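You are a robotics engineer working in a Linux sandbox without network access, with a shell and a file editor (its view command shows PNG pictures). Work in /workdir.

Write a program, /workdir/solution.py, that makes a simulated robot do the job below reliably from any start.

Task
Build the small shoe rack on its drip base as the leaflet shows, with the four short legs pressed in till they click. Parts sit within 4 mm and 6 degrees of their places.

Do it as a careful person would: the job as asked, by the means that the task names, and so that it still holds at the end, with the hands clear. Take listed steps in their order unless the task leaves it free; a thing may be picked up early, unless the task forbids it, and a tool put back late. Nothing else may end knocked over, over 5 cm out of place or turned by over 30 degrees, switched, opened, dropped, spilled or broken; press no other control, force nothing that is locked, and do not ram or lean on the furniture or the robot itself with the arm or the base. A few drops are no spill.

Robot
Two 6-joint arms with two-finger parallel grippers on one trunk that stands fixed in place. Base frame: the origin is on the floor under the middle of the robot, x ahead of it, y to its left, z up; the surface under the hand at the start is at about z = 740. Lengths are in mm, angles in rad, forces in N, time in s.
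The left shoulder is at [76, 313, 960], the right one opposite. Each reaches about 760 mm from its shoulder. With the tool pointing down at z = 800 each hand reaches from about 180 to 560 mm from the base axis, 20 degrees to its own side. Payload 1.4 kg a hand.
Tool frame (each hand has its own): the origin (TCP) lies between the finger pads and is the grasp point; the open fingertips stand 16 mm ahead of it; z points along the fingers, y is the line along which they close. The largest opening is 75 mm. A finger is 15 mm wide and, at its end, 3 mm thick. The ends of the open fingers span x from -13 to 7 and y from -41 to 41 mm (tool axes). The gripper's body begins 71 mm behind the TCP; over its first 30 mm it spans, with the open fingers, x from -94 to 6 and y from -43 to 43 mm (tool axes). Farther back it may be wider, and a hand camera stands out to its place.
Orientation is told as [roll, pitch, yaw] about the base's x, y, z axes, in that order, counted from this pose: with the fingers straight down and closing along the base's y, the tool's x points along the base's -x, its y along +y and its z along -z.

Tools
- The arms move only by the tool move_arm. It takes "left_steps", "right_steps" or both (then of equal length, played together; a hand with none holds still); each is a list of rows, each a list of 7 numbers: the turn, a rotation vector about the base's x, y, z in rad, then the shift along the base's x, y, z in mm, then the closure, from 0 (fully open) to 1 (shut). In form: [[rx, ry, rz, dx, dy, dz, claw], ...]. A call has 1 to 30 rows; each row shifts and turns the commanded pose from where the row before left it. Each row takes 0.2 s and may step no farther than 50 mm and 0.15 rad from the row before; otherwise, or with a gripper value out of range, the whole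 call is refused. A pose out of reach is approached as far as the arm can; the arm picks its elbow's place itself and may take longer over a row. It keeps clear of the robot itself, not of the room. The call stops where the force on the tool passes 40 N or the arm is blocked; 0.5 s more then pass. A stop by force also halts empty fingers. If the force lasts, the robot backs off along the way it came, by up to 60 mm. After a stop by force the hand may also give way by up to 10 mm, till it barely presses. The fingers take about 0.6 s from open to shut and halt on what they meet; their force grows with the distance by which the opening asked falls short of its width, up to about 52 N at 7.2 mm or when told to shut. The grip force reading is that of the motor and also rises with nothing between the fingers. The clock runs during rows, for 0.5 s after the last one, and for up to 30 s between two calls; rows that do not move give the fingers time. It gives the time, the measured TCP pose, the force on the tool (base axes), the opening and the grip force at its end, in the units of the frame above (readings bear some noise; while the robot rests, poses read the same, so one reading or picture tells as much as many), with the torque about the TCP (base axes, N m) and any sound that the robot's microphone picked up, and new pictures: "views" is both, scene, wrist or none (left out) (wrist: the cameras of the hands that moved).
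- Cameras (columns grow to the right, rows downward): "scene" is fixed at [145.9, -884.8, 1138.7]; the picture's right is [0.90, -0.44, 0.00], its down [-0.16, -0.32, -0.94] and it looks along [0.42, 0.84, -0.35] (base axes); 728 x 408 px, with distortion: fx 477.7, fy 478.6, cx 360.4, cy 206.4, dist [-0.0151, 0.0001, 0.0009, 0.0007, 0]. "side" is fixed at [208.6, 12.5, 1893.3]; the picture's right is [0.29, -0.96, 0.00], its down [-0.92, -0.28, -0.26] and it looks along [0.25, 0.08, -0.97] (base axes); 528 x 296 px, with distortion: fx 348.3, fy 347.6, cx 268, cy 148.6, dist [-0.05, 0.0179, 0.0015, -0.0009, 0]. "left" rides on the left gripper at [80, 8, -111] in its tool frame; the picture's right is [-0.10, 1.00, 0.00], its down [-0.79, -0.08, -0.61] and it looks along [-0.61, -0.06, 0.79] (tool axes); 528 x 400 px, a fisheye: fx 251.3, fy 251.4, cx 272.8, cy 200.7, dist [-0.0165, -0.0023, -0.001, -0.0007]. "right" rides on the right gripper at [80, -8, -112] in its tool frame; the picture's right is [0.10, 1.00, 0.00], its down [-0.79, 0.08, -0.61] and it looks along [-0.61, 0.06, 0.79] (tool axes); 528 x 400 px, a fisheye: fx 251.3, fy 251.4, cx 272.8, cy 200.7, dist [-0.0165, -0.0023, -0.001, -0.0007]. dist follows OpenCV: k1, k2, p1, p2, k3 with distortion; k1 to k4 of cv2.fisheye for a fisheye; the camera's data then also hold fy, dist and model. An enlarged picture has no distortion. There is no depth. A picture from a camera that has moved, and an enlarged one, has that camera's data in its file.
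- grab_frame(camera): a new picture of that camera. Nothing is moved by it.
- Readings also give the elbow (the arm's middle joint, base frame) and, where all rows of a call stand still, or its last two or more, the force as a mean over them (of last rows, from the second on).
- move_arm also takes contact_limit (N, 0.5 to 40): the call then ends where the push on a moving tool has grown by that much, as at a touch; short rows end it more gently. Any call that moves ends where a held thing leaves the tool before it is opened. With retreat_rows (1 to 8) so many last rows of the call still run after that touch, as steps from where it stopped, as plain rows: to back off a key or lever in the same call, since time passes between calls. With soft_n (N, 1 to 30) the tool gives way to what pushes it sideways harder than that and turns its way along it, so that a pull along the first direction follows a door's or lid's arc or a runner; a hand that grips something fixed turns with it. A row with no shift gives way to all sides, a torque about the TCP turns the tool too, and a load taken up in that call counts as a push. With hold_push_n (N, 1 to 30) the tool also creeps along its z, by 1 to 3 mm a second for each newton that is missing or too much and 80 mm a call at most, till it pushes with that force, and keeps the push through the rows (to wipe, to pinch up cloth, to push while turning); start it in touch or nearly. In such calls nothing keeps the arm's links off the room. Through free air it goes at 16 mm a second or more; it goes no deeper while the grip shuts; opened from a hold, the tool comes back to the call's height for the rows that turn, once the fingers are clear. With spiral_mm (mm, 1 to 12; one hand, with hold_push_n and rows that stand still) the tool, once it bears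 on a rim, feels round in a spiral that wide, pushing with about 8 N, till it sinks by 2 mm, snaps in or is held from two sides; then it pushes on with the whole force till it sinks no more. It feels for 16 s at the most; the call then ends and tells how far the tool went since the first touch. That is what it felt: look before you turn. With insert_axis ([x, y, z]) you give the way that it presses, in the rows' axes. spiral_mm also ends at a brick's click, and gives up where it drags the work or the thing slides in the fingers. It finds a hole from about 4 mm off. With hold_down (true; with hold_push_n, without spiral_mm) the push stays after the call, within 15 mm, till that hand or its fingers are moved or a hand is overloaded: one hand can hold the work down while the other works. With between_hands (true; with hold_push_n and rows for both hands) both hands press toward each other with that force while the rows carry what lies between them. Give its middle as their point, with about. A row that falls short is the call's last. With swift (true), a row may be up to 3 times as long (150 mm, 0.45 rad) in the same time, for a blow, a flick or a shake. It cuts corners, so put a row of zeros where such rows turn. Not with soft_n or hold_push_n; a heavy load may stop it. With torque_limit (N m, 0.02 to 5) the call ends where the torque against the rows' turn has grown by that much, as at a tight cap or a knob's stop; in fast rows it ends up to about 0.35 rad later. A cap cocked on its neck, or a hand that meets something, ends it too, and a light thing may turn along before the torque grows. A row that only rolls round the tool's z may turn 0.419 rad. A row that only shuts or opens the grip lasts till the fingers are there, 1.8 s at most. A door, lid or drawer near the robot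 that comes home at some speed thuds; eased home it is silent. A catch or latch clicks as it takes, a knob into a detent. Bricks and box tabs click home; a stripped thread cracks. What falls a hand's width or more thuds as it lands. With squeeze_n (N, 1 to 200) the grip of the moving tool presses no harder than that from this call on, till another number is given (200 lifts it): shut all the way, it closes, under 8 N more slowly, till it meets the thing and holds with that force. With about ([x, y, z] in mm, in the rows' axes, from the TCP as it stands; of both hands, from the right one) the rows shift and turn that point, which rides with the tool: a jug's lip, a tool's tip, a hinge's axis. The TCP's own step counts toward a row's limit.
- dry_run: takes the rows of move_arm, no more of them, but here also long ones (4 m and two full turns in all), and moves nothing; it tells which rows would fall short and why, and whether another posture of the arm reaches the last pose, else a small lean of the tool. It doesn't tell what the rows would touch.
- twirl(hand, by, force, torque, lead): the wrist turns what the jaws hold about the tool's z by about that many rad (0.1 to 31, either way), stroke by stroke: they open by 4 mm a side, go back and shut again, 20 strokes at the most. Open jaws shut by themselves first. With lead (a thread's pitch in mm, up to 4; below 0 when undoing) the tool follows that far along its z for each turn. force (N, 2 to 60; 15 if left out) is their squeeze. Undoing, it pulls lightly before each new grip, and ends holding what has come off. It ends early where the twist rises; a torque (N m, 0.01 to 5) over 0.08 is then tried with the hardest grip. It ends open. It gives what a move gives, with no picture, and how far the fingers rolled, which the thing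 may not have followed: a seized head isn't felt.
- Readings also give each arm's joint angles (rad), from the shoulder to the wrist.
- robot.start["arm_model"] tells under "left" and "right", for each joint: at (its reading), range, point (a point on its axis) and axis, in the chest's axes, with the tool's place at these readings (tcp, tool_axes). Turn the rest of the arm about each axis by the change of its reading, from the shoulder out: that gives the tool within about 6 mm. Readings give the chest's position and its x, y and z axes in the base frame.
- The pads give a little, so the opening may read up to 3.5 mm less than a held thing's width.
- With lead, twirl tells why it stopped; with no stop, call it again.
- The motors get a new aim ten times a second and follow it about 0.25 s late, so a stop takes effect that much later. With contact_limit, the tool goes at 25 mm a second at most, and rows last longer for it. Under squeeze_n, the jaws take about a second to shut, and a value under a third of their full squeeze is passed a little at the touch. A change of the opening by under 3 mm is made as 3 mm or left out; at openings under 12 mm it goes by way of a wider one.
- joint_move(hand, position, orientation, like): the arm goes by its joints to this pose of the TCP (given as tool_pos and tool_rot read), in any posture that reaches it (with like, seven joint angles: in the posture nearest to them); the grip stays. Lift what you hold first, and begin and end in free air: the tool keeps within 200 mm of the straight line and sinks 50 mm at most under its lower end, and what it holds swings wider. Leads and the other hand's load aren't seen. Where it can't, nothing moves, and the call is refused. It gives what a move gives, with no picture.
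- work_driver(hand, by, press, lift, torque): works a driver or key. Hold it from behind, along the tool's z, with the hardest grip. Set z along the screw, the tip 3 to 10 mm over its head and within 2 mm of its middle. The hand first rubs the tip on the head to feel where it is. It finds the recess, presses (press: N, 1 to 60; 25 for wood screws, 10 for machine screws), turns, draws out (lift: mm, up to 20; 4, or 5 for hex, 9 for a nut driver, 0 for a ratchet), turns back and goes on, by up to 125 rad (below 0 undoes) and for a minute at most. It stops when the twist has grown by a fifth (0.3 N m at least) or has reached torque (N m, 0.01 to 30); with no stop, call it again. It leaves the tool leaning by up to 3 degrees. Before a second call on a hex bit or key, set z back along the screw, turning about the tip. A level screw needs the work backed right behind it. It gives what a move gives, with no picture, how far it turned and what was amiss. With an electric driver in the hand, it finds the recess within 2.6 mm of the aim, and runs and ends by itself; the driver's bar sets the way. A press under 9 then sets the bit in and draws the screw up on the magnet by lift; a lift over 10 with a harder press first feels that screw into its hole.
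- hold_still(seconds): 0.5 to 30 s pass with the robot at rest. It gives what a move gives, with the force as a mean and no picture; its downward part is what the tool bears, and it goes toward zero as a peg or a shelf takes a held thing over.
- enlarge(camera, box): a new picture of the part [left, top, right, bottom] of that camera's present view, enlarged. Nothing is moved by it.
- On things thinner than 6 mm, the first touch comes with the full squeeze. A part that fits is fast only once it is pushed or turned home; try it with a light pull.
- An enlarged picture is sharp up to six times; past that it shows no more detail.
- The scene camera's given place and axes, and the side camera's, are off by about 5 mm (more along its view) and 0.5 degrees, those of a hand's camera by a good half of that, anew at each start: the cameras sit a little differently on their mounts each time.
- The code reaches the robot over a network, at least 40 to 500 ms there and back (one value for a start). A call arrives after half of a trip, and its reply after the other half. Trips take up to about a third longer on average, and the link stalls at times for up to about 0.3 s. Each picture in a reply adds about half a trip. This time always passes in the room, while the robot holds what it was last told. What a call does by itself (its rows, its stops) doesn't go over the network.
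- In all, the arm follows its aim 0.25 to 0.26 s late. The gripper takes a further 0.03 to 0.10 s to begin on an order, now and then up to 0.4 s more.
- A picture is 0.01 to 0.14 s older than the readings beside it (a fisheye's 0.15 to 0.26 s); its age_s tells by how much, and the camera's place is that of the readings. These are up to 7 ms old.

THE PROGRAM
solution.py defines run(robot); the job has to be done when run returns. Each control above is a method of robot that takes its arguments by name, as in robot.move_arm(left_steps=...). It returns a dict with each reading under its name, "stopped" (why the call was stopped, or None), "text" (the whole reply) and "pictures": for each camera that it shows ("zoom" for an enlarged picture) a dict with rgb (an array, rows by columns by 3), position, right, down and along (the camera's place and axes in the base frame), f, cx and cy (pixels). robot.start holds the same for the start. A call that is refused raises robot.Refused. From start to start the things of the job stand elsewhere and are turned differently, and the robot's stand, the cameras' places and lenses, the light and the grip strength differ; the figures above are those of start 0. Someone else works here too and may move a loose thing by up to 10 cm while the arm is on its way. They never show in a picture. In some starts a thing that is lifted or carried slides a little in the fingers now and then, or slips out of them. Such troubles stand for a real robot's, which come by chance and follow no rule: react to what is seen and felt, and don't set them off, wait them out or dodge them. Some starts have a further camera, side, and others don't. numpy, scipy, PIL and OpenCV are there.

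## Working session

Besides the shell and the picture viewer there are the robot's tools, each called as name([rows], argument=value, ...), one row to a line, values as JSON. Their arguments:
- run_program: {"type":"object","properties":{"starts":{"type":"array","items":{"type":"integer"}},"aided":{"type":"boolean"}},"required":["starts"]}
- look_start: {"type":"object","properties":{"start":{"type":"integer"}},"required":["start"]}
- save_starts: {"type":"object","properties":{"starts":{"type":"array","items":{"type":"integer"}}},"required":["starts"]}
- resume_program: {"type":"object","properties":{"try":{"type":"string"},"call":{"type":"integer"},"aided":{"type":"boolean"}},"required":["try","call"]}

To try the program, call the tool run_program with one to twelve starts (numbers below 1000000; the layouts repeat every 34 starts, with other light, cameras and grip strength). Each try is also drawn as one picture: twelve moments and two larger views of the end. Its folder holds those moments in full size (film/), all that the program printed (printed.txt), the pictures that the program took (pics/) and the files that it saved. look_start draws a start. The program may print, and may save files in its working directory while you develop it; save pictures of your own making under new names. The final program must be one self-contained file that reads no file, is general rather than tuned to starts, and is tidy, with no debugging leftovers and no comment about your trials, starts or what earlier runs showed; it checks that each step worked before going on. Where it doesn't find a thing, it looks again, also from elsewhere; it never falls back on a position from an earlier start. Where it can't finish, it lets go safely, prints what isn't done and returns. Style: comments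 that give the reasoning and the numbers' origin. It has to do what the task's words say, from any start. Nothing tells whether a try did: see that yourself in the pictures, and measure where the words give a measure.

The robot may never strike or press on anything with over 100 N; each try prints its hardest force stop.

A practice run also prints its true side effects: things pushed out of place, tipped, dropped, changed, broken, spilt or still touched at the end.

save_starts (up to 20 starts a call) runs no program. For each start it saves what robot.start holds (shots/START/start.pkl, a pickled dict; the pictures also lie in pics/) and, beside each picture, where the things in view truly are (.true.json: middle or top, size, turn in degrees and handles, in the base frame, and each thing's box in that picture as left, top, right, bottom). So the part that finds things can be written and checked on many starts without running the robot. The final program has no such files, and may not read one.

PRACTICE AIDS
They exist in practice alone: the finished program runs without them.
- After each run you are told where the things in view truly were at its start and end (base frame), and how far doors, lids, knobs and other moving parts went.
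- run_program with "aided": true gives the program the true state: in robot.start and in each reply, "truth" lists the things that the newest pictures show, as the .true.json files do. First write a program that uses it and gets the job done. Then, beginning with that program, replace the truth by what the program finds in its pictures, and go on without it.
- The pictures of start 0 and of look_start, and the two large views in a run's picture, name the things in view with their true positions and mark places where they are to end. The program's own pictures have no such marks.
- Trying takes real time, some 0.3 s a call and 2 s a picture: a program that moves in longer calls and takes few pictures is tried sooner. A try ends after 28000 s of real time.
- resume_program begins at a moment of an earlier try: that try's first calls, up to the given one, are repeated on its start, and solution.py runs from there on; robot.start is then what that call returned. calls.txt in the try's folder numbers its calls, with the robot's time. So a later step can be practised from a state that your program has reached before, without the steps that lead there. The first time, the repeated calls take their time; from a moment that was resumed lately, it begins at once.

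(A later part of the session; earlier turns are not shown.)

```bash
cd /workdir; cat src/d_arm.py src/e_plan.py
```

```text
# ------------------------------------------------------------------------------------------------
# Moving: the readings are off by some mm and degrees, and the joints are soft and have friction.
# ------------------------------------------------------------------------------------------------
class Trouble(Exception):
    """A step didn't go as it was meant to."""


class Missing(Trouble):
    """A thing doesn't show where it should."""

    def __init__(self, body, what="isn't where it was"):
        super().__init__(f"the {body.kind} {what}")
        self.body = body


class Dropped(Missing):
    """A part has slipped out of the fingers."""


class DeadEnd(Trouble):
    """Trying again won't help."""


class Calibration:
    """Learns from each look where the tool truly is for given joint readings (a Gaussian process).

    The error is the sum of offsets in the joints, in the room's axes and in the tool's axes, of a
    part that changes smoothly with the posture, and of a small one that holds only near here and now.
    """
    JOINTS = np.array([0.7, 0.7, 0.7, 2, 2, 2]) * DEG
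    ROOM, TOOL = spread(4, 4, 4, 2, 2, 2), spread(2, 2, 2, 1, 1, 1)
    SMOOTH, LOCAL = spread(1.5, 1.5, 1.5, 0.4, 0.4, 0.4), spread(0.8, 0.8, 0.8, 0.2, 0.2, 0.2)
    KEEP = 60  # looks

    def __init__(self, side):
        self.side, self.looks = side, []
        self.solve()

    def features(self, frames):
        R = frames[-1][..., :3, :3]
        tool = np.block([[R, 0 * R], [0 * R, R]])
        room = np.broadcast_to(np.diag(self.ROOM), tool.shape)
        return np.concatenate([jacobian(frames) * self.JOINTS, room, tool * self.TOOL], -1)

    def likeness(self, q, age):
        """Covariance of the smooth and the local part between these postures and the looks'."""
        apart, ages = cdist(q, self.q, "sqeuclidean"), np.arange(len(self.q))[::-1]
        return (np.exp(-apart / 1.0)[..., None] * self.SMOOTH**2
                + np.exp(-apart / 0.1 - abs(np.reshape(age, (-1, 1)) - ages) / 4)[..., None] * self.LOCAL**2)

    def covariance(self, q, age):
        blocks = np.einsum("abi,ij->aibj", self.likeness(q, age), np.eye(6)).reshape(6 * len(q), 6 * len(self.q))
        return blocks + self.features(arm_frames(q, self.side)).reshape(-1, 18) @ self.F.T

    def solve(self):
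        n = len(self.looks)
        self.q = np.array([look[0] for look in self.looks]).reshape(n, 6)
        self.F = self.features(arm_frames(self.q, self.side)).reshape(-1, 18)
        K = self.covariance(self.q, np.arange(n)[::-1])
        for k, look in enumerate(self.looks):
            K[6 * k:6 * k + 6, 6 * k:6 * k + 6] += look[2]
        self.inverse = np.linalg.inv(K)
        self.weights = self.inverse @ np.ravel([look[1] for look in self.looks])

    def add(self, q, true, covariance):
        """A look: the tool's true pose, and its covariance as a twist in the tool's axes. The first looks
        start from far off and have few things to go by, so they count for less."""
        axes, more = np.kron(np.eye(2), true[:3, :3]), 1 + 15 / (1 + len(self.looks)) ** 2
        noise = axes @ covariance @ axes.T + np.diag((more * spread(0.2, 0.2, 0.2, 0.06, 0.06, 0.06)) ** 2)
        self.looks = self.looks[1 - self.KEEP:] + [(q, way(forward(q, self.side), true), noise)]
        self.solve()

    def sway(self):
        """How the looks' errors would change if all things were shifted (x, y) or turned over the table."""
        A = np.zeros((len(self.q), 6, 3))
        A[:, 0, 0] = A[:, 1, 1] = A[:, 5, 2] = 1
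        A[:, :3, 2] = np.cross(EZ, forward(self.q, self.side)[:, :3, 3])
        return A.reshape(-1, 3)

    def follow_room(self, change):
        errors = (self.sway() @ change).reshape(-1, 6)
        self.looks = [(q, error + more, noise) for (q, error, noise), more in zip(self.looks, errors)]
        self.solve()

    def error(self, q, frames):
        near = (self.likeness(q.reshape(-1, 6), 0) * self.weights.reshape(-1, 6)).sum(1)
        return self.features(frames) @ (self.F.T @ self.weights) + near.reshape(q.shape)

    def true(self, q):
        frames = arm_frames(q, self.side)
        return moved(frames[-1], self.error(q, frames))

    def joints(self, T, rounds=4):
        """The readings at which the tool truly has these poses."""
        q = inverse(T, self.side)
        for _ in range(rounds):
            q = inverse(moved(T, -self.error(q, arm_frames(q, self.side))), self.side)
        return q

    def doubt(self, q):
        """Standard deviations of the tool's true pose, as a twist in its own axes."""
        frames = arm_frames(q, self.side)
        F, k = self.features(frames), self.covariance(q[None], 0)
        C = F @ F.T + np.diag(self.SMOOTH**2 + self.LOCAL**2) - k @ self.inverse @ k.T
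        axes = np.kron(np.eye(2), frames[-1][:3, :3])
        return np.sqrt(np.diag(axes.T @ C @ axes))


class Arm:
    """One arm with its hand and camera. Poses given to it and taken from it are true ones."""
    # From hysteresis loops and from presses on the table: the part of a command that friction swallows,
    # the gears' slack that the readings don't show (both rad), and the joints' stiffness (N mm per rad).
    FRICTION = np.array([4, 13, 8.5, 7, 7.5, 7]) / 1000
    SLACK = np.array([2.8, 0, 0, 0, 1.8, 1]) / 1000
    STIFFNESS = np.array([80, 80, 80, 40, 10, 10]) * 1000.0
    # Swings of the command, in units of FRICTION, that die away and leave each joint amid its play.
    SHAKE = np.outer([1.7, 1.7, -1.45, -1.45, 1.2, 1.2, -1, -1, 0.8, 0.8, -0.6, -0.6, 0], [1, 1, -1, 1, 1, 1])

    def __init__(self, robot, side):
        self.robot, self.side, self.calibration = robot, side, Calibration(side)
        self.hand = Body("hand")
        self.eye = Body("eye", None, self.hand, MOUNT[side], spread(1.6, 1.6, 3.5, 0.3, 0.3, 0.3))
        self.eye.wood = wood_tones(robot.start["pictures"][side])
        self.grip = Body("grip", None, self.hand)  # how the held part has shifted between the pads
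        self.held, self.opening, self.clicked, self.lag = None, 75.0, False, np.zeros(6)
        self.view = View(robot.start["pictures"][side], self.eye)
        self.take_in(robot.start)
        locate([self.view], [self.hand], [self.eye])  # the fingers in the picture tell how the camera sits
        self.eye.put(self.hand, self.eye.rel, np.zeros(6))
        self.command, self.bias, self.play = forward(self.q, side), np.zeros(6), np.zeros(6)

    def take_in(self, reply):
        self.reply, self.q = reply, inverse(read_pose(reply, self.side), self.side) - self.lag
        self.width, self.has_looked = reply[self.side + "_grip_width"], False
        self.hand.shape = HandShape(self.width)
        self.reckon()

    def reckon(self):
        self.hand.put(None, self.calibration.true(self.q), 1.5 * self.calibration.doubt(self.q))

    @property
    def pose(self):
        return self.hand.rel

    def balls(self, q, opening=None, loaded=True):
        """The hand, what it holds and the arm's links as balls, for a stack of joint angles."""
        tool = hand_balls(self.width if opening is None else opening)
        if loaded and self.held:
            part = self.held.shape.balls
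            tool = np.r_[tool, np.c_[apply(self.grip.rel @ self.held.rel, part[:, :3]), part[:, 3]]]
        frames, true = arm_frames(q, self.side), self.calibration.true(q)
        return np.concatenate([placed(true, tool), placed(true @ np.linalg.solve(frames[-1], frames[3]), WRIST_BALLS),
                               placed(frames[2], FOREARM_BALLS), placed(frames[1], UPPER_ARM_BALLS)], 1)

    def send(self, angles):
        """Plays these commanded joint angles, one a row; rows that would be too long are split."""
        rows = []
        for T in forward(np.array(angles), self.side):
            step = way(self.command, T)
            n = int(max(norm(step[:3]) / 49, norm(step[3:]) / 0.145)) + 1
            rows += [[*(step[3:] / n).tolist(), *(step[:3] / n).tolist(), 1 - self.opening / 75.5]] * n
            self.command = T
        while rows:
            rows, now = rows[30:], rows[:30]
            self.take_in(self.robot.move_arm(**{self.side + "_steps": now}))
            self.clicked |= "snap" in self.reply["text"]
            if self.reply["stopped"]:
                self.command, self.bias, self.play = forward(self.q, self.side), np.zeros(6), np.zeros(6)
            if self.held and self.width < WIDTH[self.held.kind] - 5:  # the pads give by 3.5 mm at the most
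                part, self.held = self.held, None
                part.put(None, part.pose, np.zeros(6))
                raise Dropped(part, "slipped out of the fingers")
            if self.reply["stopped"]:
                raise Trouble(f"the {self.side} arm was stopped: {self.reply['stopped']}")

    def lead(self, q, force):
        """The command's lead over q that makes the tool push with this force."""
        return jacobian(arm_frames(q, self.side))[:3].T @ np.array(force, float) / self.STIFFNESS

    def follow(self, path, force=(0, 0, 0), learn=0.6, rest=1):
        """Goes through these joint angles. Each joint's command leads by its friction, in the way that
        it moves; what is still missing at the end goes into the bias, by the share `learn`."""
        angles, before = [], self.q
        for q in path:
            self.play = np.clip(self.play + (q - before) / 0.0015, -1, 1)
            angles.append(q + self.bias + self.play * (self.FRICTION + self.SLACK) + self.lead(q, force))
            before = q
        self.lag = self.play * self.SLACK
        self.send(angles + angles[-1:] * rest)
        if learn and norm(way(forward(path[-1], self.side), forward(self.q, self.side))[:3]) > 25:
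            self.relax()
            raise Trouble(f"the {self.side} arm fell short")
        self.bias += learn * abs(self.play) * np.clip(path[-1] - self.q, -0.03, 0.03)

    def line(self, T, step=8.0, **how):
        """Moves the tool straight to T, by `step` mm a row."""
        v = way(self.pose, T)
        n = int(max(norm(v[:3]), 200 * norm(v[3:])) / step) + 1
        shares = np.arange(1, n + 1)[:, None] / n
        self.follow(self.calibration.joints(moved(np.tile(self.pose, (n, 1, 1)), shares * v)), **how)

    def enter(self, T):
        """Moves straight to T between things, in two halves. Held back by one, it leaves the way it came."""
        start, bias = self.pose, self.bias.copy()
        for goal in (moved(start, way(start, T) / 2), T):
            self.line(goal, step=5)
            if norm(way(self.pose, goal)[:3]) > 10:  # in free air it ends within 5 mm
                self.bias = bias
                self.line(start, learn=0)
                raise Trouble(f"something is in the {self.side} hand's way")

    def shake(self, T, force=(0, 0, 0), learn=1.0, size=1.0):
        q = self.calibration.joints(T)
        self.play, self.lag = np.zeros(6), np.zeros(6)
        self.send(q + self.bias + self.lead(q, force) + size * self.SHAKE * (self.FRICTION + self.SLACK))
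        self.bias += learn * np.clip(q - self.q, -0.03, 0.03)

    def miss(self, T, points):
        """How far (level, upright) these points of the tool's axes are from where T would have them."""
        off = apply(T, points) - apply(self.pose, points)
        return norm(off[:, :2]).max(), abs(off[:, 2]).max()

    def settle(self, T, points=((0, 0, 0),), within=0.8, tries=3):
        """Comes to rest at T in free air."""
        for _ in range(tries):
            level, upright = self.miss(T, points)
            if level < within and upright < 3 * within:
                break
            self.shake(T)

    def set_opening(self, opening):
        if opening != self.opening:
            self.opening = opening
            self.send([inverse(self.command, self.side)] * 4)

    def relax(self):
        """Takes away the push by commanding the place where the arm is."""
        self.play = np.zeros(6)
        start = inverse(self.command, self.side)
        self.send(np.linspace(start, self.q + self.bias, 4)[1:])

# ------------------------------------------------------------------------------------------------
# Planning: which hand takes which part by which grip, and by which way it gets there.
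# ------------------------------------------------------------------------------------------------
FAR = 30.0      # mm: gaps wider than this aren't told apart
MARGIN = 7.0    # mm between each open finger and the part
FINGERTIPS = shift(0, 0, -15)  # a grip that keeps the fingers off the table under a thin part


def clearance(balls, bodies, others=()):
    """For each set of balls in a stack, the least gap to the table, the bodies and other balls."""
    points, radii = balls[..., :3], balls[..., 3]
    gaps = np.minimum(points[..., 2] - TABLE - radii, FAR)
    low, high = (points - radii[..., None]).min(1), (points + radii[..., None]).max(1)
    for body in bodies:
        T, shape = body.pose, body.shape
        middle, half = apply(T, (shape.low + shape.high) / 2), abs(T[:3, :3]) @ (shape.high - shape.low) / 2
        rows = np.flatnonzero(((low < middle + half + FAR) & (high > middle - half - FAR)).all(1))
        local = apply(inv(T), points[rows])
        i, j = np.nonzero(norm(np.maximum(np.maximum(shape.low - local, local - shape.high), 0)) - radii[rows] < FAR)
        for k in range(0, len(i), 20000):
            a, b = i[k:k + 20000], j[k:k + 20000]
            gaps[rows[a], b] = np.minimum(gaps[rows[a], b], shape.distance(local[a, b]) - radii[rows[a], b])
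    if len(others):
        reach = others[:, 3:] + FAR
        for k in np.flatnonzero(((low < (others[:, :3] + reach).max(0)) & (high > (others[:, :3] - reach).min(0))).all(1)):
            gaps[k] = np.minimum(gaps[k], (cdist(points[k], others[:, :3]) - others[:, 3]).min(1) - radii[k])
    return gaps.min(1)


def side_gap(poses, balls, bodies):
    """For a thing of balls at each of these poses, its least gap to the bodies as seen from above."""
    balls = placed(poses, balls)
    balls[..., 2] = TABLE + 500
    return clearance(balls, [Body("", block_shape(([*b.shape.low[:2], 0], [*b.shape.high[:2], 1000])), None, b.pose) for b in bodies])


def stand_gap(q):
    """The hand's gap to the room that the robot keeps it out of: its stand and the arm's foot.

    The sizes are those at which dry_run reports the robot's body; they hold to about 8 mm.
    """
    hand = np.array([[87, 0, -120, 10], [-3, -12, 8, 9], [-3, 12, 8, 9], [-44, 0, -166, 25]]
                    + [[x, y, -76, 21] for x in (-78, -10) for y in (-30, 30)], float)
    x, y, z, radius = np.moveaxis(placed(forward(q, "left"), hand), 2, 0)
    foot = arm_foot("left")
    blocks = np.array([[x - 175, z - 861], [np.hypot(x - foot[0], y - foot[1]) - 65, z - 1040]])
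    gaps = np.hypot(*np.maximum(blocks, 0).swapaxes(0, 1)) + np.minimum(blocks.max(1), 0)
    return (gaps.min(0) - radius).min(1)


def joint_room(q):
    return np.minimum(q - JOINT_LOW, JOINT_HIGH - q)


def posture_cost(q):
    """Grows as joints near their ends and the hand nears the stand: no room is left there to correct."""
    room = joint_room(q)
    good, cost = room.min(-1) > 0, np.full(q.shape[:-1], np.inf)
    q, room = q[good], room[good]
    cost[good] = (((0.12 / (room + 0.05)) ** 2 + 400 * np.maximum(0.04 - room, 0)).sum(1)
                  + 0.3 * q[:, 4] ** 2 + 0.05 * q[:, 5] ** 2 + gap_cost(stand_gap(q) / 2.5))
    return cost


def gap_cost(gap):
    """A gap of 3 mm is about what the hand may be off by after a look."""
    return np.where(gap > 0, (4 / np.maximum(gap - 1, 2)) ** 2 + 8 * np.maximum(3 - gap, 0), np.inf)


def make_grips(kind):
    """The tool's poses in a part's axes, and how little each is liked.

    The fingers close across the part and lean along it. A lean of 20 to 40 degrees lays the longest
    line of the part on the pads, and lets the camera see the part's end.
    """
    grips = []
    for lean in range(-60, 81, 10):
        liking = ((lean - 30) / 45) ** 2
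        if kind in ("leg", "post"):
            length, depths = (LEG, (9, 18)) if kind == "leg" else (POST, (20, 36))
            grips += [(pose(aim(0, lean * DEG), [0, 0, length - s]), liking + 0.5 * (s < 12)) for s in depths]
        elif kind == "rod" and -20 <= lean <= 60:
            grips += [(pose(aim(90 * DEG, lean * DEG), [0, y, 0]) @ shift(0, 0, -3), liking + (y / 40) ** 2)
                      for y in (-45, -20, 0)]
        elif kind == "bar" and -30 <= lean <= 60:
            grips += [(pose(aim(k * 90 * DEG, lean * DEG), [0, k * y, 27]), liking + (y / 40) ** 2)
                      for y in (-40, -20, 0, 20) for k in (-1, 1)]
        elif kind == "handle" and -20 <= lean <= 60:
            grips += [(pose(rot_y(side * DEG) @ aim(90 * DEG, lean * DEG), [0, y, HOOP_TOP]),
                       liking + (y / 45) ** 2 + (side / 60) ** 2) for y in (-35, 0, 35) for side in range(-60, 61, 15)]
        elif kind == "base" and 0 <= lean <= 50:  # a boss, by the fingertips, which stay above the rim
            grips += [(pose(aim(yaw * DEG, lean * DEG), [x, y, 26]) @ shift(0, 0, -9), liking)
                      for x in (-SOCKET_X, SOCKET_X) for y in (-SOCKET_Y, SOCKET_Y) for yaw in range(0, 360, 20)]
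    grips += [(grip, 10 + abs(lean) / 30) for lean in range(-30, 31, 10) for grip in spare_grips(kind, lean * DEG)]
    return np.array([g for g, _ in grips]), np.array([liking for _, liking in grips])


def spare_grips(kind, lean):
    """Grips for a part that has fallen and lies on its side, or upside down."""
    if kind in ("leg", "post"):
        length = SHAPES[kind].high[2]
        return [pose(aim(0, np.pi / 2 + lean), [0, 0, share * length]) @ FINGERTIPS for share in (0.2, 0.35, 0.5, 0.65, 0.8)]
    along = aim(90 * DEG, lean)
    if kind == "rod":
        return [pose(along, [0, y, 0]) @ FINGERTIPS for y in (-90, -45, 0)]
    if kind == "handle":
        return [pose(rot_y(side * DEG) @ along, [0, y, HOOP_TOP]) @ FINGERTIPS for y in (-35, 0, 35) for side in (-90, 90)]
    if kind == "bar":  # over its teeth, by the fingers' front halves, or else from below
        return [pose(rot_y(side * DEG) @ rot_z(end) @ along, [0, y * np.cos(end), 23]) @ shift(0, 0, -back)
                for side, back in ((-90, 10), (90, 10), (180, 5)) for end in (0, np.pi) for y in (-44, -20, 20)]
    return []


def make_twins(kind):
    """The changes of a part's axes that leave it looking the same."""
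    spins = np.arange(24) * 15 * DEG
    if kind in ("leg", "post"):
        flip = pose(rot_x(np.pi), [0, 0, LEG if kind == "leg" else POST])
        return np.array([end @ pose(rot_z(a)) for end in (np.eye(4), flip) for a in spins])
    if kind == "rod":
        return np.array([pose(rot_z(end) @ rot_y(a)) for end in (0, np.pi) for a in spins])
    return np.array([pose(rot_z(end)) for end in ((0,) if kind == "bar" else (0, np.pi))])


GRIPS = {kind: make_grips(kind) for kind in WIDTH}
TWINS = {kind: make_twins(kind) for kind in WIDTH}
LIFT = {"bar": 36, "leg": 34, "post": 34, "rod": 26, "handle": 34}  # out of a socket, and 12 mm more
# A loose bar rolls to face the pads as they shut, so the hand may take it leaning across it: degrees, cost.
ROLLS = {0: 0.0, -10: 1.5, 10: 1.5, -18: 3.0, 18: 3.0}


def reach_table(arm, kind, place, grips, bodies=None, loose=False):
    """For each grip, the cost of holding a part at `place` and of lifting it from there, and the twin of
    `place` that gives it. Without bodies, only the joints count."""
    twins, extra = TWINS[kind], 0
    if loose and kind == "bar":
        twins = np.array([shift(0, 0, 23) @ pose(rot_y(a * DEG)) @ shift(0, 0, -23) for a in ROLLS])
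        extra = np.c_[list(ROLLS.values())]
    tools = (place @ twins)[:, None] @ grips
    cost = np.full(tools.shape[:2], np.inf)
    q = inverse(tools, arm.side)
    near = (tools[..., 2, 2] < 0.3) & (joint_room(q)[..., [0, 1, 3, 4, 5]].min(-1) > -0.25)
    if near.any():
        cost[near] = sum(posture_cost(arm.calibration.joints(raised(tools[near], z), 2)) for z in (0, LIFT[kind])) / 2
    good = np.isfinite(cost)
    if bodies is not None and good.any():
        balls = arm.balls(arm.calibration.joints(tools[good], 3), WIDTH[kind] + 2 * MARGIN, loaded=False)
        cost[good] += gap_cost(np.min([clearance(balls + [0, 0, z, 0], bodies) for z in (0, 18, LIFT[kind])], 0))
    return (cost + extra).min(0), place @ twins[(cost + extra).argmin(0)]


def crowding(kind):
    """For each grip, a cost for taking up the half of the part that the other hand needs in a handover."""
    balls = placed(GRIPS[kind][0], hand_balls(WIDTH[kind]))
    along = balls[..., 1] if kind in ("handle", "rod", "bar") else SHAPES[kind].high[2] / 2 - balls[..., 2]
    return np.maximum((along + balls[..., 3]).max(1) + 6, 0) / 10


def meeting_poses(side, bodies):
    """Tool poses in the free room before the chest, where both hands reach with ease, and their costs: a part
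    that slips should fall on the table, and not far."""
    places = np.array([[[x, 0, z, 110]] for x in (330, 420, 500) for z in (900, 980, 1060, 1140)], float)
    gaps = clearance(places, bodies)
    places = places[gaps >= min(gaps.max(), 0), 0, :3]
    turns = [aim(-SIDE[side] * yaw * DEG, tilt * DEG) @ rot_z(roll * DEG)
             for yaw in range(0, 91, 15) for tilt in range(15, 106, 15) for roll in range(-105, 106, 15)]
    costs = (places[:, 2] - 900) / 300 + ramp(places[:, 0] - front_of(bodies), 60, 0)
    return np.array([pose(R, place) for place in places for R in turns]), np.repeat(costs, len(turns))


def front_of(bodies):
    """The least x to which the table is known to reach."""
    return min(b.corners()[:, 0].min() for b in bodies if b.parent is None)


def plan_handover(giver, taker, kind, grip, wanted, bodies):
    """The giver holds a part by `grip`; `wanted` is what each grip would cost the taker afterward.
    Returns the cost, the giver's pose, and the part's twin and the grip for the taker."""
    grips, opening = GRIPS[kind][0], WIDTH[kind] + 2 * MARGIN
    choice = [k for k in np.argsort(wanted + crowding(kind))[:24] if np.isfinite(wanted[k])]
    pairs = np.array(list(itertools.product(range(len(TWINS[kind])), choice)), int).reshape(-1, 2)
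    relative = inv(grip) @ TWINS[kind][pairs[:, 0]] @ grips[pairs[:, 1]]
    balls = np.r_[hand_balls(WIDTH[kind]), hand_balls(opening)[:52]]
    cost = wanted[pairs[:, 1]]
    for width in (WIDTH[kind], opening):  # lifted by 2 m, the table doesn't count
        gap = clearance(placed(raised(relative, 2000), hand_balls(width)), [], balls + [0, 0, 2000, 0])
        cost = cost + gap_cost(gap - 3) / 2
    best = [k for k in np.argsort(cost)[:150] if np.isfinite(cost[k])]
    meetings, own = meeting_poses(giver.side, bodies)
    own = own + posture_cost(giver.calibration.joints(meetings, 2))
    meetings, own = (part[np.argsort(own)[:1500]] for part in (meetings, own))
    total = own[:, None] + cost[best] + posture_cost(inverse(meetings[:, None] @ relative[best], taker.side))
    results = []
    for i, j in zip(*np.unravel_index(np.argsort(total, None)[:min(120, np.isfinite(total).sum())], total.shape)):
        tools = meetings[i] @ relative[best[j]] @ np.array([np.eye(4), shift(0, 0, -45)])
        mine, theirs = giver.calibration.joints(meetings[i:i + 1]), taker.calibration.joints(tools)
        fixed, moving = giver.balls(mine, opening, loaded=False), taker.balls(theirs, opening)
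        room = min(clearance(fixed, bodies).min(), clearance(moving, bodies).min(),
                   clearance(moving[:, -2 - LINKS:], [], fixed[0]).min(), clearance(fixed[:, -2 - LINKS:], [], moving[0]).min())
        if room > 20:
            twin, k = pairs[best[j]]
            results.append((own[i] + cost[best[j]] + posture_cost(theirs).mean(), meetings[i], TWINS[kind][twin], grips[k]))
            if len(results) > 5:
                break
    return min(results, key=lambda r: r[0], default=(np.inf,))


def waypoints(arm, ends, count):
    """Joint angles through which a way between two ends may lead: poses above and behind them, and `count`
    random ones, each between the ends and around them."""
    rng, tools = np.random.default_rng(0), arm.calibration.true(ends)
    poses = [moved(T, np.r_[up * EZ - back * unit((T[:3, 3] - arm_foot(arm.side)) * [1, 1, 0]), 0, 0, 0])
             for T in tools for up, back in ((25, 0), (60, 0), (110, 0), (25, 40), (70, 70), (150, 50), (200, 120))]
    poses += [T @ shift(0, 0, -back) for T in tools for back in (40, 100)]
    steps = rng.normal([-20, 0, 50, 0, 0, 0], [60, 60, 50, 0.2, 0.2, 0.2], (count, 6)) * rng.uniform(0.2, 2, (count, 1))
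    around = arm.calibration.joints(np.r_[poses, moved(tools[np.arange(count) % 2], steps)])
    between = ends[0] + rng.random((count, 1)) * (ends[1] - ends[0])
    between += rng.normal([0, -0.3, -0.1, 0, 0, 0], [0.2, 0.25, 0.3, 0.4, 0.2, 0.3], (count, 6))
    return np.clip(np.r_[around, between], JOINT_LOW + 0.03, JOINT_HIGH - 0.03)


def plan_route(arm, goal, bodies, other, opening=None):
    """Corners (joint angles) of a free way from where the arm is to `goal`: the shortest through some
    waypoints, checked leg by leg, and as far from all things as can be. None if there is none."""
    ends, fixed = np.array([arm.q, goal]), other.balls(other.q[None])[0]
    levers = np.array([500, 500, 400, 250, 200, 130])  # mm that the hand moves for one rad of each joint

    def gaps(q):
        balls = arm.balls(q, opening)
        load = balls[:, len(hand_balls(0)):-LINKS]  # the robot's body doesn't reach past x = 150
        return np.minimum(np.minimum(clearance(balls, bodies, fixed), stand_gap(q) - 6),
                          (load[..., 0] - load[..., 3]).min(1, initial=np.inf) - 150)

    def free(q, wanted):
        """Near the ends, the gap has only to grow from what it is there."""
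        return gaps(q) >= np.minimum((tight + wanted / 130 * cdist(q * levers, ends * levers)).min(1), wanted)

    tight = gaps(ends) - 1.5
    for wanted, count in ((20, 30), (11, 60), (4, 120)):
        nodes = waypoints(arm, ends, count)
        nodes = np.r_[ends, nodes[free(nodes, wanted)]]
        lengths, checked = cdist(nodes * levers, nodes * levers), set()
        costs = 40 + lengths
        for _ in range(5 * count):
            before = dijkstra(costs, indices=0, return_predecessors=True)[1]
            if before[1] < 0:
                break
            route = [1]
            while route[0]:
                route.insert(0, before[route[0]])
            for a, b in zip(route, route[1:]):
                if (a, b) not in checked:
                    if not free(np.linspace(nodes[a], nodes[b], 4 + int(lengths[a, b] / 14)), wanted).all():
                        costs[a] *= 1.03  # the other legs from there are likely blocked as well
                        costs[a, b] = costs[b, a] = 0
                        break
                    checked.add((a, b))
            else:
                return nodes[route]
    return None


def eased(arm, corners):
    """Rows along the corners that start and end each leg gently, so that no corner is cut."""
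    path = []
    for a, b in zip(corners, corners[1:]):
        balls = arm.balls(np.linspace(a, b, 6))[..., :3]
        length, done = max(norm(np.diff(balls, axis=0)).max(1).sum(), 1e-3), 0.0
        while done < length:
            done += min(7 + 0.7 * done, 5 + 0.45 * (length - done), 45)
            path.append(a + (b - a) * min(done / length, 1))
    return path
```

```bash
cd /workdir; cat src/g_job.py
```

```text
# ------------------------------------------------------------------------------------------------
# The job.
# ------------------------------------------------------------------------------------------------
BASE_SEAT, BAR_DEPTH = 8.0, 20.0
RISE = {"leg": LEG - BAR_DEPTH, "post": POST - BAR_DEPTH, "bar": POCKET_FLOOR}  # to the seat of the next part
HANDOVER, DETOUR = 3.0, 15.0  # costs, beside those of postures and gaps: of a handover, and of a further change of grip
IN_PADS = spread(2, 0.3, 2, 0.4, 2, 0.4), spread(5, 0.3, 5, 0.4, 2, 0.4)  # a held part can shift and turn only along the pads
NUDGED = spread(2, 2, 0, 0, 0, 1)         # a thing on the table that is about to be picked from
DEPTH = {"leg": BOSS_TOP - BASE_SEAT, "post": BAR_DEPTH, "handle": BAR_DEPTH, "bar": BAR_DEPTH, "rod": 12.0}
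TIPS = {"leg": [[0, 0, 0]], "post": [[0, 0, 0]], "rod": [[0, -SOCKET_X, 0], [0, SOCKET_X, 0]],
        "bar": [[0, -SOCKET_Y, 0], [0, SOCKET_Y, 0]], "handle": [[0, -SOCKET_Y, 0], [0, SOCKET_Y, 0]]}
PLAY = {"leg": spread(0.2, 0.2, 0.5, 0.7, 0.7, 0), "post": spread(0.6, 0.6, 0.5, 1.5, 1.5, 0),
        "bar": spread(1.5, 1.5, 0.7, 0.7, 1.5, 0.7), "rod": spread(1, 2, 0.7, 0.3, 0, 0.3),
        "handle": spread(1.5, 1.5, 0.7, 0.7, 2, 0.7)}
# A rod has only 2 mm of play at each end. So it comes down with one end low and 5 mm short of its wall,
# slides up to that wall, and only then is its other end lowered.
SLANT = pose(rot_x(-3 * DEG))
WAY_IN = {kind: [shift(0, 0, depth + 8), shift(0, 0, depth - 9)] for kind, depth in DEPTH.items()}
WAY_IN["rod"] = [shift(0, -5, 28) @ SLANT, shift(0, -5, 12) @ SLANT, shift(0, 2.5, 12) @ SLANT, shift(0, 2, 4)]


class Slot:
    """A place in the rack. It follows the parts that carry it, as they were last seen."""

    def __init__(self, kind, base, x, y, under=()):
        self.kind, self.base, self.x, self.y, self.under, self.part = kind, base, x, y, under, None
        self.z = under[0].z + RISE[under[0].kind] + ROD_R * (kind == "rod") if under else TABLE + BASE_SEAT

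    @property
    def carriers(self):
        return [slot.part for slot in self.under]

    def pose(self):
        base, under = self.base.pose, [slot.part.pose if slot.part else slot.pose() for slot in self.under]
        if self.kind == "leg":
            return base @ shift(self.x, self.y, BASE_SEAT)
        if self.kind in ("post", "handle"):
            y = self.y * np.sign(under[0][:3, 1] @ base[:3, 1])
            return pose(rot_z(yaw_of(under[0])), [*apply(under[0], [0, y, RISE["bar"]])[:2], self.z])
        if self.kind == "bar":  # its pockets face the middle
            ends = np.array([apply(T, [0, 0, RISE[self.under[0].kind] + BAR_DEPTH]) for T in under])
            along = -np.sign(self.x) * base[:3, 1]
        else:
            ends = np.array([apply(T, [0, self.y * np.sign(T[:3, 1] @ base[:3, 1]), POCKET_FLOOR + ROD_R]) for T in under])
            along = base[:3, 0]
        along = (ends[1] - ends[0]) * np.sign((ends[1] - ends[0]) @ along)
        return pose(rot_z(np.arctan2(-along[0], along[1])), [*ends.mean(0)[:2], self.z])


def rack_slots(base):
    """All places, as the leaflet's steps 2 to 8."""
    ends, sides = (-SOCKET_X, SOCKET_X), (-SOCKET_Y, SOCKET_Y)
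    pegs = [Slot("leg", base, x, y) for x in ends for y in sides]
    steps = [pegs]
    for tier in range(2):
        bars = [Slot("bar", base, x, 0, [peg for peg in pegs if peg.x == x]) for x in ends]
        rods = [Slot("rod", base, 0, y, bars) for y in (-POCKET_PITCH, 0, POCKET_PITCH)]
        pegs = [Slot("post", base, bar.x, y, [bar]) for bar in bars for y in sides]
        steps += [bars, rods, [Slot("handle", base, bar.x, 0, [bar]) for bar in bars] if tier else pegs]
    return steps


class Job(Table):
    def __init__(self, robot):
        super().__init__(robot)
        self.steps = []                            # the slots
        self.tried, self.past = [], [np.zeros(3)]  # the picks and the lookouts that were tried for the present one

    def stand_off(self, arm, T):
        """The nearest pose above or behind T that is well clear of all things, with a free line to T.
        The less the arm is known there, the more room it keeps."""
        other, results = self.other(arm), []
        room = min(10 + 2.5 * norm(arm.calibration.doubt(arm.calibration.joints(T))[:3]), FAR)
        for direction in (EZ, -T[:3, 2], unit(EZ - T[:3, 2]), unit(-T[:3, 2] * [1, 1, 0] + 0.2 * EZ)):
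            line = np.array([shift(*(d * direction)) @ T for d in range(0, 121, 8)])
            q = arm.calibration.joints(line)
            gaps = clearance(arm.balls(q, loaded=False), self.obstacles(), other.balls(other.q[None])[0])
            cost = posture_cost(q)
            for k in range(3, len(line)):
                results.append((cost[k] - min(gaps[1:k].min(), 6) - min(gaps[k], room) / 2 + 0.1 * k, len(results), line[k]))
        return min(results)[2]

    # -- picking ---------------------------------------------------------------------------------
    def close_on(self, arm, part, twin, grip):
        """Brings the hand to the pose part.pose @ twin @ grip, and shuts it."""
        kind, other, root = part.kind, self.other(arm), part.chain()[-1]

        def goal():
            return part.pose @ twin @ grip

        def gate():
            return goal() @ shift(0, 0, -45) if other.held is part else self.stand_off(arm, goal())

        self.go(arm, gate(), opening=WIDTH[kind] + 2 * MARGIN)
        for _ in range(3):  # a look that corrects much has started far off, and is checked by another
            before = inv(arm.pose) @ goal()
            if other.held is part:
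                shares = self.look([arm], [other.hand])
            else:
                root.sigma = np.maximum(root.sigma, NUDGED * (root is not self.base))
                shares = self.look([arm], list(dict.fromkeys([root, part])), lambda: [part.corners()] * (kind == "bar"))
            if shares.get(part, 0) < GONE - 0.05:
                raise Missing(part)
            change, T = norm((inv(arm.pose) @ goal() - before)[:3, 3]), gate()
            arm.line(T, step=6)
            arm.settle(T, within=1.5, tries=2)
            if change < 7:
                break
        arm.enter(goal())
        arm.settle(goal(), within=1.2, tries=2)
        if kind != "base" and part.shape.distance(grip[None, :3, 3])[0] > 5:  # the fingertips go down to the table
            arm.line(goal() @ shift(0, 0, 6), step=2, learn=0)
        arm.set_opening(0)
        if abs(arm.width - WIDTH[kind] + 1.5) > 3.5:
            arm.set_opening(WIDTH[kind] + 2 * MARGIN)
            raise Trouble(f"the fingers missed the {kind}")

    def grasp(self, arm, part, twin, grip):
        self.close_on(arm, part, twin, grip)
        slip = untwist(inv(arm.pose) @ part.pose @ twin @ grip) * [1, 0, 1, 0, 1, 0]
        arm.grip.put(arm.hand, twist(slip), IN_PADS[part.kind == "rod"])
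        part.put(arm.grip, inv(grip), np.zeros(6))
        arm.held, self.other(arm).held = part, None

    def let_go(self, arm, parent, place, sigma):
        """Opens the fingers on a part that is supported at `place`, and takes the hand away."""
        part = arm.held
        arm.relax()
        arm.held = None
        part.put(parent, place if parent is None else inv(parent.pose) @ place, sigma)
        self.withdraw(arm, part)

    def withdraw(self, arm, part):
        arm.set_opening(WIDTH[part.kind] + 2 * MARGIN)
        arm.line(self.stand_off(arm, arm.pose), step=6)

    def pick(self, arm, part, k):
        """Lifts a part by its grip number k, unless the hand has it already."""
        if arm.held is not part:
            grip = GRIPS[part.kind][0][k]
            twin = inv(part.pose) @ reach_table(arm, part.kind, part.pose, grip[None], self.obstacles(), True)[1][0]
            self.tried.append((arm, part, grip))
            self.park(self.other(arm))
            self.grasp(arm, part, twin, grip)
            arm.line(raised(arm.pose, LIFT[part.kind]), step=5)
            self.tried.pop()

    def hand_over(self, giver, meeting, twin, grip):
        part, taker = giver.held, self.other(giver)
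        self.go(giver, meeting)
        self.grasp(taker, part, twin, grip)
        giver.set_opening(WIDTH[part.kind] + 2 * MARGIN)
        giver.line(giver.pose @ shift(0, 0, -45))
        self.park(giver)

    # -- placing ---------------------------------------------------------------------------------
    def watch(self, arm, points, past):
        """A camera can't tell distance well, so the other arm comes to look at the points from across
        this one's line of sight. Returns the arms that look."""
        watcher, eye = self.other(arm), arm.eye.pose
        blind, urgent = unit((points - eye[:3, 3]) * [1, 1, 0]), 1.5 - 0.5 * in_sight(apply(inv(eye), points), 0.9)

        def worth(eyes):
            rays = points - eyes[:, None]
            across, steep = abs(np.cross(unit(rays * [1, 1, 0]), blind)[..., 2]), -unit(rays)[..., 2]
            return (urgent * (0.2 + across) * np.clip(steep / 0.35, 0, 1) * np.clip((0.95 - steep) / 0.25, 0.3, 1)
                    / np.maximum(norm(rays), 200) * np.clip(cdist(eyes, past).min(1, keepdims=True) / 80, 0.1, 1))

        for _ in range(3):
            total, T = self.lookout(watcher, points, worth, 0.7)
            past.append((T @ watcher.eye.rel)[:3, 3])
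            if total > 0 and self.route(watcher, T, 0) is not None:
                self.go(watcher, T, opening=0)
                return [arm, watcher]
        return [arm]

    def insert(self, arm, slot, twin):
        """Brings the held part into its slot, such that it has the pose slot.pose() @ twin there."""
        part, kind, past = arm.held, slot.kind, [np.zeros(3)]
        tips, way_in = np.array(TIPS[kind], float), WAY_IN[kind]

        def tool(place):
            return slot.pose() @ place @ twin @ inv(arm.grip.rel @ part.rel)

        def offsets():
            return apply(inv(slot.pose()) @ part.pose @ inv(twin), tips) - tips

        def ends():
            return [apply(slot.pose(), tip + [[0, 0, DEPTH[kind] - 12], [0, 0, DEPTH[kind] + 22]]) for tip in tips]

        self.go(arm, tool(raised(way_in[0], 6)))
        for _ in range(4):
            arm.shake(tool(raised(way_in[0], 6)))
            lookers = self.watch(arm, apply(slot.pose(), tips + [0, 0, DEPTH[kind] + 5]), past)
            for _ in range(3):  # a look that corrects much has started far off, and is checked by another
                before = offsets()
                self.check_hold(arm, self.look(lookers, slot.carriers, ends), slot)
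                change = norm((offsets() - before)[:, :2]).max()
                self.note_look(kind, before, offsets())
                arm.line(tool(way_in[0]), step=4)
                arm.settle(tool(way_in[0]), apply(arm.grip.rel @ part.rel @ inv(twin), tips))
                if change < 3:
                    break
            arm.clicked = False
            for place in way_in[1:]:
                arm.line(tool(place), step=2, learn=0)
            if offsets()[:, 2].max() < DEPTH[kind] - 4:
                arm.line(tool(shift(0, 0, -2)), step=3, learn=0)
            for push in (3,) if kind == "rod" else (3, 5, 7):  # wriggling lets the chamfers lead the hand
                height = offsets()[:, 2].mean()
                arm.shake(tool(shift(0, 0, max(height - 3, 0))), (0, 0, -push), learn=0, size=0.7 if kind == "rod" else 1)
                if offsets()[:, 2].mean() < 1 and height < 3.5:
                    break
            if kind == "leg" and offsets()[0, 2] < 10:
                self.press(arm)
            elif offsets()[:, 2].mean() > 2:
                self.look(lookers, slot.carriers, ends)
            self.note_look('in', offsets(), offsets())
            if arm.clicked if kind == "leg" else offsets()[:, 2].max() < 7:
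                break
            arm.relax()
            arm.line(raised(arm.pose, way_in[0][2, 3] + 6 - offsets()[:, 2].mean()), step=4)
        else:
            raise Trouble(f"the {kind} doesn't go in")
        slot.part = part
        self.let_go(arm, self.base, slot.pose(), PLAY[kind])
        if kind != "leg":
            self.verify([slot], lookers, ends)

    def press(self, arm):
        """Pushes a leg home. It clicks at 7 to 15 N; from about 25 N on the arm counts as blocked."""
        for push in (10, 14, 18, 21, 24):
            if not arm.clicked:
                try:
                    arm.line(arm.pose, force=(0, 0, -push), learn=0, rest=3)
                except Trouble:
                    return

    def check_hold(self, arm, shares, slot):
        if shares.get(arm.held, 1) < GONE - 0.1:
            raise Trouble(f"the {slot.kind} doesn't show in the fingers")
        for body in slot.carriers or [self.base]:
            if shares.get(body, 1) < GONE - 0.1:
                raise Missing(body)

    def verify(self, slots, arms, close=None):
        """Looks whether the parts sit in these slots. One that doesn't is taken as loose again."""
        for slot in slots:
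            slot.part.sigma = PLAY[slot.kind] + spread(0, 0, 2, 0.7 * (len(TIPS[slot.kind]) > 1), 0, 0)
        shares = self.look(arms, list(dict.fromkeys(b for slot in slots for b in slot.carriers + [slot.part])), close)
        for slot in slots:
            part, tips = slot.part, np.array(TIPS[slot.kind], float)
            off = apply(inv(slot.pose()) @ part.pose, tips) - tips
            part.sigma = PLAY[slot.kind]
            self.note_look('PLACED ' + slot.kind + f' {shares.get(part, -1):.2f}', off, off)
            if shares.get(part, 1) < GONE - 0.05 or off[:, 2].max() > 3.5:
                slot.part, part.home = None, part.rel
                raise Trouble(f"the {slot.kind} doesn't sit in its place")

    def note_look(self, *a):
        pass

    # -- choosing --------------------------------------------------------------------------------
    def pick_costs(self, parts):
        """For each arm and part, what each grip costs. A part in a hand is the only choice, as it is held.
        A pick that went wrong makes that part dearer, and more so the like grips of the same hand."""
        costs = {}
        for arm in self.arms:
            if arm.held:
                same = abs(GRIPS[arm.held.kind][0] - inv(arm.held.rel)).max((1, 2)) < 1e-3
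                return {(arm, arm.held): np.where(same, 0, np.inf)}
        for arm, part in itertools.product(self.arms, parts):
            grips = GRIPS[part.kind][0]
            costs[arm, part] = reach_table(arm, part.kind, part.pose, grips, self.obstacles(), True)[0] + sum(
                1.5 + 3 * (a is arm) * (grips[:, :3, 2] @ grip[:3, 2] > 0.96) for a, p, grip in self.tried if p is part)
        return costs

    def handovers(self, here, there):
        """Plans in which one hand picks a part and the other takes it over."""
        firsts, plans = {}, []
        picks = [(c + more, arm, k, part) for (arm, part), cost in here.items()
                 for k, (c, more) in enumerate(zip(cost, GRIPS[part.kind][1] + crowding(part.kind))) if c < np.inf]
< truncated lines 284-290 >
...part][k] + liking[k] + HANDOVER + cost, arm, part, k, handover))
        return plans

    def astray(self):
        """Parts that have fallen or sit badly. They are in the way of any other, and are taken first."""
        used = [slot.part for step in self.steps for slot in step]
        return [b for b in self.things if b.parent is self.base and b not in used]

    def fill(self, slot):
        """Brings a part into the slot in the easiest way, or else takes one step toward that."""
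        kind, (grips, liking) = slot.kind, GRIPS[slot.kind]
        astray = [b for b in self.astray() if b.kind == kind]
        here = self.pick_costs(astray or [b for b in self.things if b.kind == kind and b.parent is not self.base])
        if not here:
            raise DeadEnd(f"no {kind} is left")
        if slot in self.steps[1]:  # bars near the base go first: they are hard to get at once the rack is tall
            gap = {bar: self.base.shape.distance(apply(inv(self.base.pose), bar.corners())).min() for _, bar in here}
            here = {(arm, bar): cost + 2.5 * ramp(gap[bar], 20, 70) for (arm, bar), cost in here.items()}
        there = {arm: reach_table(arm, kind, slot.pose(), grips, self.obstacles(*astray))[0] + liking for arm in self.arms}
        plans = [(cost[k] + there[arm][k], arm, part, k, None) for (arm, part), cost in here.items()
                 for k in [np.argmin(cost + there[arm])]]
        direct = min(plan[0] for plan in plans)
        if kind == "bar" and direct > 9 and self.restage(here, there, direct - 2):
            return
        if direct > (9 if kind == "bar" else 6):
            plans += self.handovers(here, there)
        cost, arm, part, k, handover = min(plans, key=lambda plan: plan[0])
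        self.note(kind, cost, arm.side, grips[k], tuple(handover) if handover else None)
        if cost == np.inf:
            if kind == "bar" or not self.restage(here, there):
                raise Trouble(f"no hand can bring a {kind} to its place")
            return
        self.pick(arm, part, k)
        if handover:
            self.hand_over(arm, *handover)
        else:
            place = reach_table(arm, kind, slot.pose(), grips[k, None], self.obstacles())[1][0]
            self.insert(arm, slot, inv(slot.pose()) @ place)

    def note(self, *a):
        pass

    # -- making room -----------------------------------------------------------------------------
    def free_spots(self, part, bodies):
        """Places on the table, well clear of the bodies, where a part may be stood."""
        front = front_of(self.obstacles()) + 8
        spots = np.array([raised(on_table(x, y, yaw * DEG), -part.shape.low[2]) for x in np.arange(front, 620, 25)
                          for y in range(-425, 426, 25) for yaw in range(0, 360, 15)])
        spots = spots[placed(spots, part.shape.balls)[:, :, 0].min(1) >= front]
        return spots[side_gap(spots, part.shape.balls[::2], [b for b in bodies if b.parent is None]) > 18]

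    def restage(self, here, there=None, limit=np.inf, keep_clear=()):
        """Stands one of the parts in `here` somewhere else on the table, such that taking it from there to a
        place whose grips cost `there` costs less than the limit. Tells whether that could be done."""
        results = []
        for part in {part for _, part in here}:
            kind, (grips, liking) = part.kind, GRIPS[part.kind]
            bodies = self.obstacles(part) + list(keep_clear)
            spots = self.free_spots(part, bodies)
            before = {arm: cost + liking for (arm, p), cost in here.items() if p is part}
            after = there or {arm: liking for arm in self.arms}

            def rough(costs):
                return np.min([(posture_cost(inverse(spots[:, None] @ grips[best], arm.side)) + cost[best]).min(1)
                               for arm, cost in costs.items() for best in [np.argsort(cost)[:24:2]]], 0)

            total = rough(before) + rough(after)
            for spot in spots[[k for k in np.argsort(total)[:240:12] if total[k] < np.inf]]:
                at = {arm: reach_table(arm, kind, spot, grips, bodies) for arm in self.arms}
                onward = min((at[arm][0] + after[arm]).min() for arm in self.arms)
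                results += [(cost[k] + at[arm][0][k] + onward, arm, part, k, spot, at[arm][1][k]) for arm, cost in before.items()
                            for k in [np.argmin(cost + at[arm][0])] if onward < limit]
        cost, arm, part, k, spot, place = min(results, key=lambda r: r[0], default=(np.inf,) * 6)
        if cost < np.inf:
            self.note("restage " + part.kind, cost, arm.side, GRIPS[part.kind][0][k], spot)
            self.pick(arm, part, k)
            self.stand(arm, spot, inv(spot) @ place)
        return cost < np.inf

    def stand(self, arm, spot, twin):
        part = arm.held

        def tool(height):
            return raised(spot, height) @ twin @ inv(arm.grip.rel @ part.rel)

        self.go(arm, tool(36))
        self.look([arm])
        arm.line(tool(8), step=5)
        arm.settle(tool(8), within=2)
        arm.line(tool(-3), step=2.5, learn=0)
        now = part.pose @ inv(twin)
        self.let_go(arm, None, pose(rot_z(yaw_of(now)), [*now[:2, 3], spot[2, 3]]), NUDGED)
        self.look([arm], [part])

    def within_reach(self, T, limit):
        """Whether each slot could be reached at a cost under the limit, were the base at T."""
        base = Body("base", SHAPES["base"], rel=T)
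        slots = sorted(sum(rack_slots(base), []), key=lambda s: (s.kind != "bar", -s.pose()[0, 3]))
        return all(any((reach_table(arm, s.kind, s.pose(), GRIPS[s.kind][0], bodies)[0] + GRIPS[s.kind][1]).min() < limit
                       for arm in self.arms) for bodies in (None, [base]) for s in slots)

    def plan_drag(self, path, bodies):
        """The cost, arm and grip for sliding the base through these poses."""
        (grips, liking), plans = GRIPS["base"], [(np.inf, None, None)]
        for arm in self.arms:
            q = np.array([arm.calibration.joints(T @ grips, 2) for T in path])
            cost = posture_cost(q).mean(0) + liking
            for k in np.argsort(cost)[:20]:
                balls = arm.balls(q[:, k], WIDTH["base"] + 2 * MARGIN)
                gap = min(clearance(balls, bodies).min() - 4, clearance(balls[:1], [self.base])[0])
                plans.append((cost[k] + gap_cost(gap), arm, grips[k]))
        return min(plans, key=lambda p: p[0])

    def drag(self, arm, grip, path):
        """Slides the base along the path by a boss. The round boss turns a little between the pads, so the
        hand looks after each stretch, and goes on only while it has room for the rest."""
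        base = self.base
        self.park(self.other(arm))
        self.close_on(arm, base, np.eye(4), grip)
        try:
            for T in path[1:]:
                grip = inv(base.pose) @ arm.pose
                q = arm.calibration.joints(T[None] @ grip)
                if posture_cost(q)[0] > 10 or clearance(arm.balls(q), self.obstacles(base))[0] < 3:
                    break
                arm.line(T @ grip, step=4)
                now = arm.pose @ inv(grip)
                base.put(None, on_table(*now[:2, 3], yaw_of(now)), NEW)
                arm.view = self.picture(arm)
                locate([arm.view], [base], [base])
                if self.fit([arm], [arm], [arm.view], []).get(base, 0) < GONE:
                    raise Missing(base)
                self.note_look('drag', way(T, base.pose)[None] * [1, 1, 1, 57, 57, 57], 0 * T[:1, :1])
        finally:
            arm.relax()
            self.withdraw(arm, base)

    def bring_near(self):
        """Slides the empty base, as little as will do, to where all its slots are within easy reach.
        A bar that is in the way is stood aside instead; the next call then goes on."""
        base, shares = self.base, np.linspace(0, 1, 9)
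        moves = np.array([[x, y, 0, 0, 0, yaw * DEG] for x in range(-200, 1, 20) for y in range(-100, 101, 25)
                          for yaw in range(-90, 91, 10)])
        paths = moved(np.tile(base.pose, (len(moves) * 9, 1, 1)), (moves[:, None] * shares[:, None]).reshape(-1, 6))
        rim, blocked = base.shape.edges[::7, :4] * [1, 1, 1, 0], {}
        for body in self.obstacles(base):
            if body.parent is None:  # the fingers need 18 mm between the base and a bar
                gaps = side_gap(paths, rim, [body]).reshape(-1, 9)
                blocked[body] = (gaps < np.minimum(gaps[:, :1] - 2 + 20 * shares, 18)).any(1)
        effort = norm(moves[:, :2]) + 180 * abs(moves[:, 5]) + sum(
            np.where(rows, 150 if body.kind == "bar" else np.inf, 0) for body, rows in blocked.items())
        for k in np.argsort(effort)[:np.isfinite(effort).sum()]:
            path, bars = paths[9 * k:9 * k + 9], [body for body, rows in blocked.items() if rows[k]]
            if not self.within_reach(path[-1], 0.7):
                continue
            cost, arm, grip = self.plan_drag(path, self.obstacles(base, *bars))
            if cost < 5 and not bars:
                self.note("drag", cost, arm.side, grip, path[-1])
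                self.drag(arm, grip, path)
                return True
            room = [Body("", base.shape, rel=T) for T in path] + [Body("", SHAPES["rack"], rel=path[-1])]
            if cost < 5 and self.restage(self.pick_costs(bars), keep_clear=room):
                return True
        return False

    # -- the whole -------------------------------------------------------------------------------
    def back_off(self):
        """Takes away any push, and brings both hands into free air."""
        for arm in self.arms:
            arm.relax()
            if clearance(arm.balls(arm.q[None]), self.obstacles())[0] < 6:
                arm.line(raised(arm.pose, 30) if arm.held else self.stand_off(arm, arm.pose), step=5)

    def recover(self, trouble):
        """A thing that didn't show is looked at from elsewhere, and is sought if it doesn't show from there."""
        if isinstance(trouble, Dropped):
            self.forget(trouble.body)
        self.back_off()
        if isinstance(trouble, Missing) and trouble.body in self.obstacles():
            body = trouble.body
            views = self.overview(body.corners(), np.ones(8), self.past)
            for thing in [body.chain()[-1]] + [body] * (body.parent is not self.base or body in self.astray()):
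                hit, total = tally(views, outlined(self.family(thing)))
                if hit < (GONE + 0.05) * total or (thing is body and total < 6 and len(self.past) > 2):
                    self.forget(thing)
                    break
        self.find_lost()

    def empty_slots(self):
        """In the leaflet's order; within a step, the far ones first, so that none is reached for over another."""
        return [slot for step in self.steps for slot in sorted(step, key=lambda s: -s.pose()[0, 3]) if slot.part is None]

    def next_step(self):
        slot, loose = self.empty_slots()[0], [arm.held for arm in self.arms if arm.held] or self.astray()
        if loose and loose[0].kind != slot.kind:  # it was only being moved out of the way
            if not self.restage(self.pick_costs(loose[:1])):
                self.change_grip(loose[0])
        elif loose or any(s.part for s in self.steps[0]) or self.within_reach(self.base.pose, 1.1) or not self.bring_near():
            self.fill(slot)

    def change_grip(self, part):
        """Passes a part from hand to hand, so that it is held as it can be stood on the table."""
        plans = self.handovers(self.pick_costs([part]), {arm: GRIPS[part.kind][1] for arm in self.arms})
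        cost, arm, part, k, handover = min(plans, key=lambda plan: plan[0], default=(np.inf,) * 5)
        if cost == np.inf:
            raise Trouble("a part lies where no hand can take it")
        self.pick(arm, part, k)
        self.hand_over(arm, *handover)

    def build(self):
        """Goes on till all slots are filled. After a step that went wrong it recovers and tries anew."""
        self.steps, trouble = self.steps or rack_slots(self.base), None
        while self.empty_slots():
            left, self.tried, self.past = len(self.empty_slots()), [], [np.zeros(3)]
            for _ in range(20):
                try:
                    if trouble:
                        self.recover(trouble)
                    trouble = None
                    self.next_step()
                except DeadEnd:
                    raise
                except Trouble as new:
                    print(f"Trying anew: {new}.")
                    trouble = new
                if len(self.empty_slots()) < left:
                    break
            else:
                raise DeadEnd(str(trouble or "the next part can't be brought to its place"))

    def inspect(self):
        """Looks over the whole rack from three sides. Returns the slots whose parts don't show in their places."""
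        slots, past = sum(self.steps, []), [np.zeros(3)]
        points = np.concatenate([slot.part.corners() for slot in slots])
        views = [view for _ in range(3) for view in self.overview(points, np.ones(len(points)), past)]
        found = agreement(samples(views, [slot.part for slot in slots]))
        self.note_inspect(found)
        return [slot for slot in slots for hit, total in [found[slot.part]] if total > 12 and hit < (GONE - 0.1) * total]

    def note_inspect(self, *a):
        pass

    def finish(self):
        """Sets down what the hands still hold, and takes them out of the way."""
        for arm in self.arms:
            for _ in range(3):
                try:
                    self.back_off()
                    if arm.held and not self.restage(self.pick_costs([])):
                        self.stand(arm, raised(arm.held.pose, TABLE - arm.held.corners()[:, 2].min()), np.eye(4))
                    self.park(arm)
                    break
                except Trouble as trouble:
                    print(f"While leaving: {trouble}.")

    def work(self):
        self.build()
        wrong = self.inspect()
        if wrong and all(slot in self.steps[-1] + self.steps[-2] for slot in wrong):  # nothing rests on these
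            for slot in wrong:
                self.forget(slot.part)
                slot.part = None
            self.find_lost()
            self.build()
            wrong = self.inspect()
        if wrong:
            print(f"These parts don't seem to sit right: {', '.join(slot.kind for slot in wrong)}.")


def run(robot):
    job = Job(robot)
    try:
        job.survey()
        job.work()
    except Trouble as trouble:
        left = [slot.kind for slot in job.empty_slots()] if job.steps else ["all parts"]
        print(f"The work has stopped: {trouble}. Still to be placed: {', '.join(left) or 'nothing'}.")
    job.finish()
```

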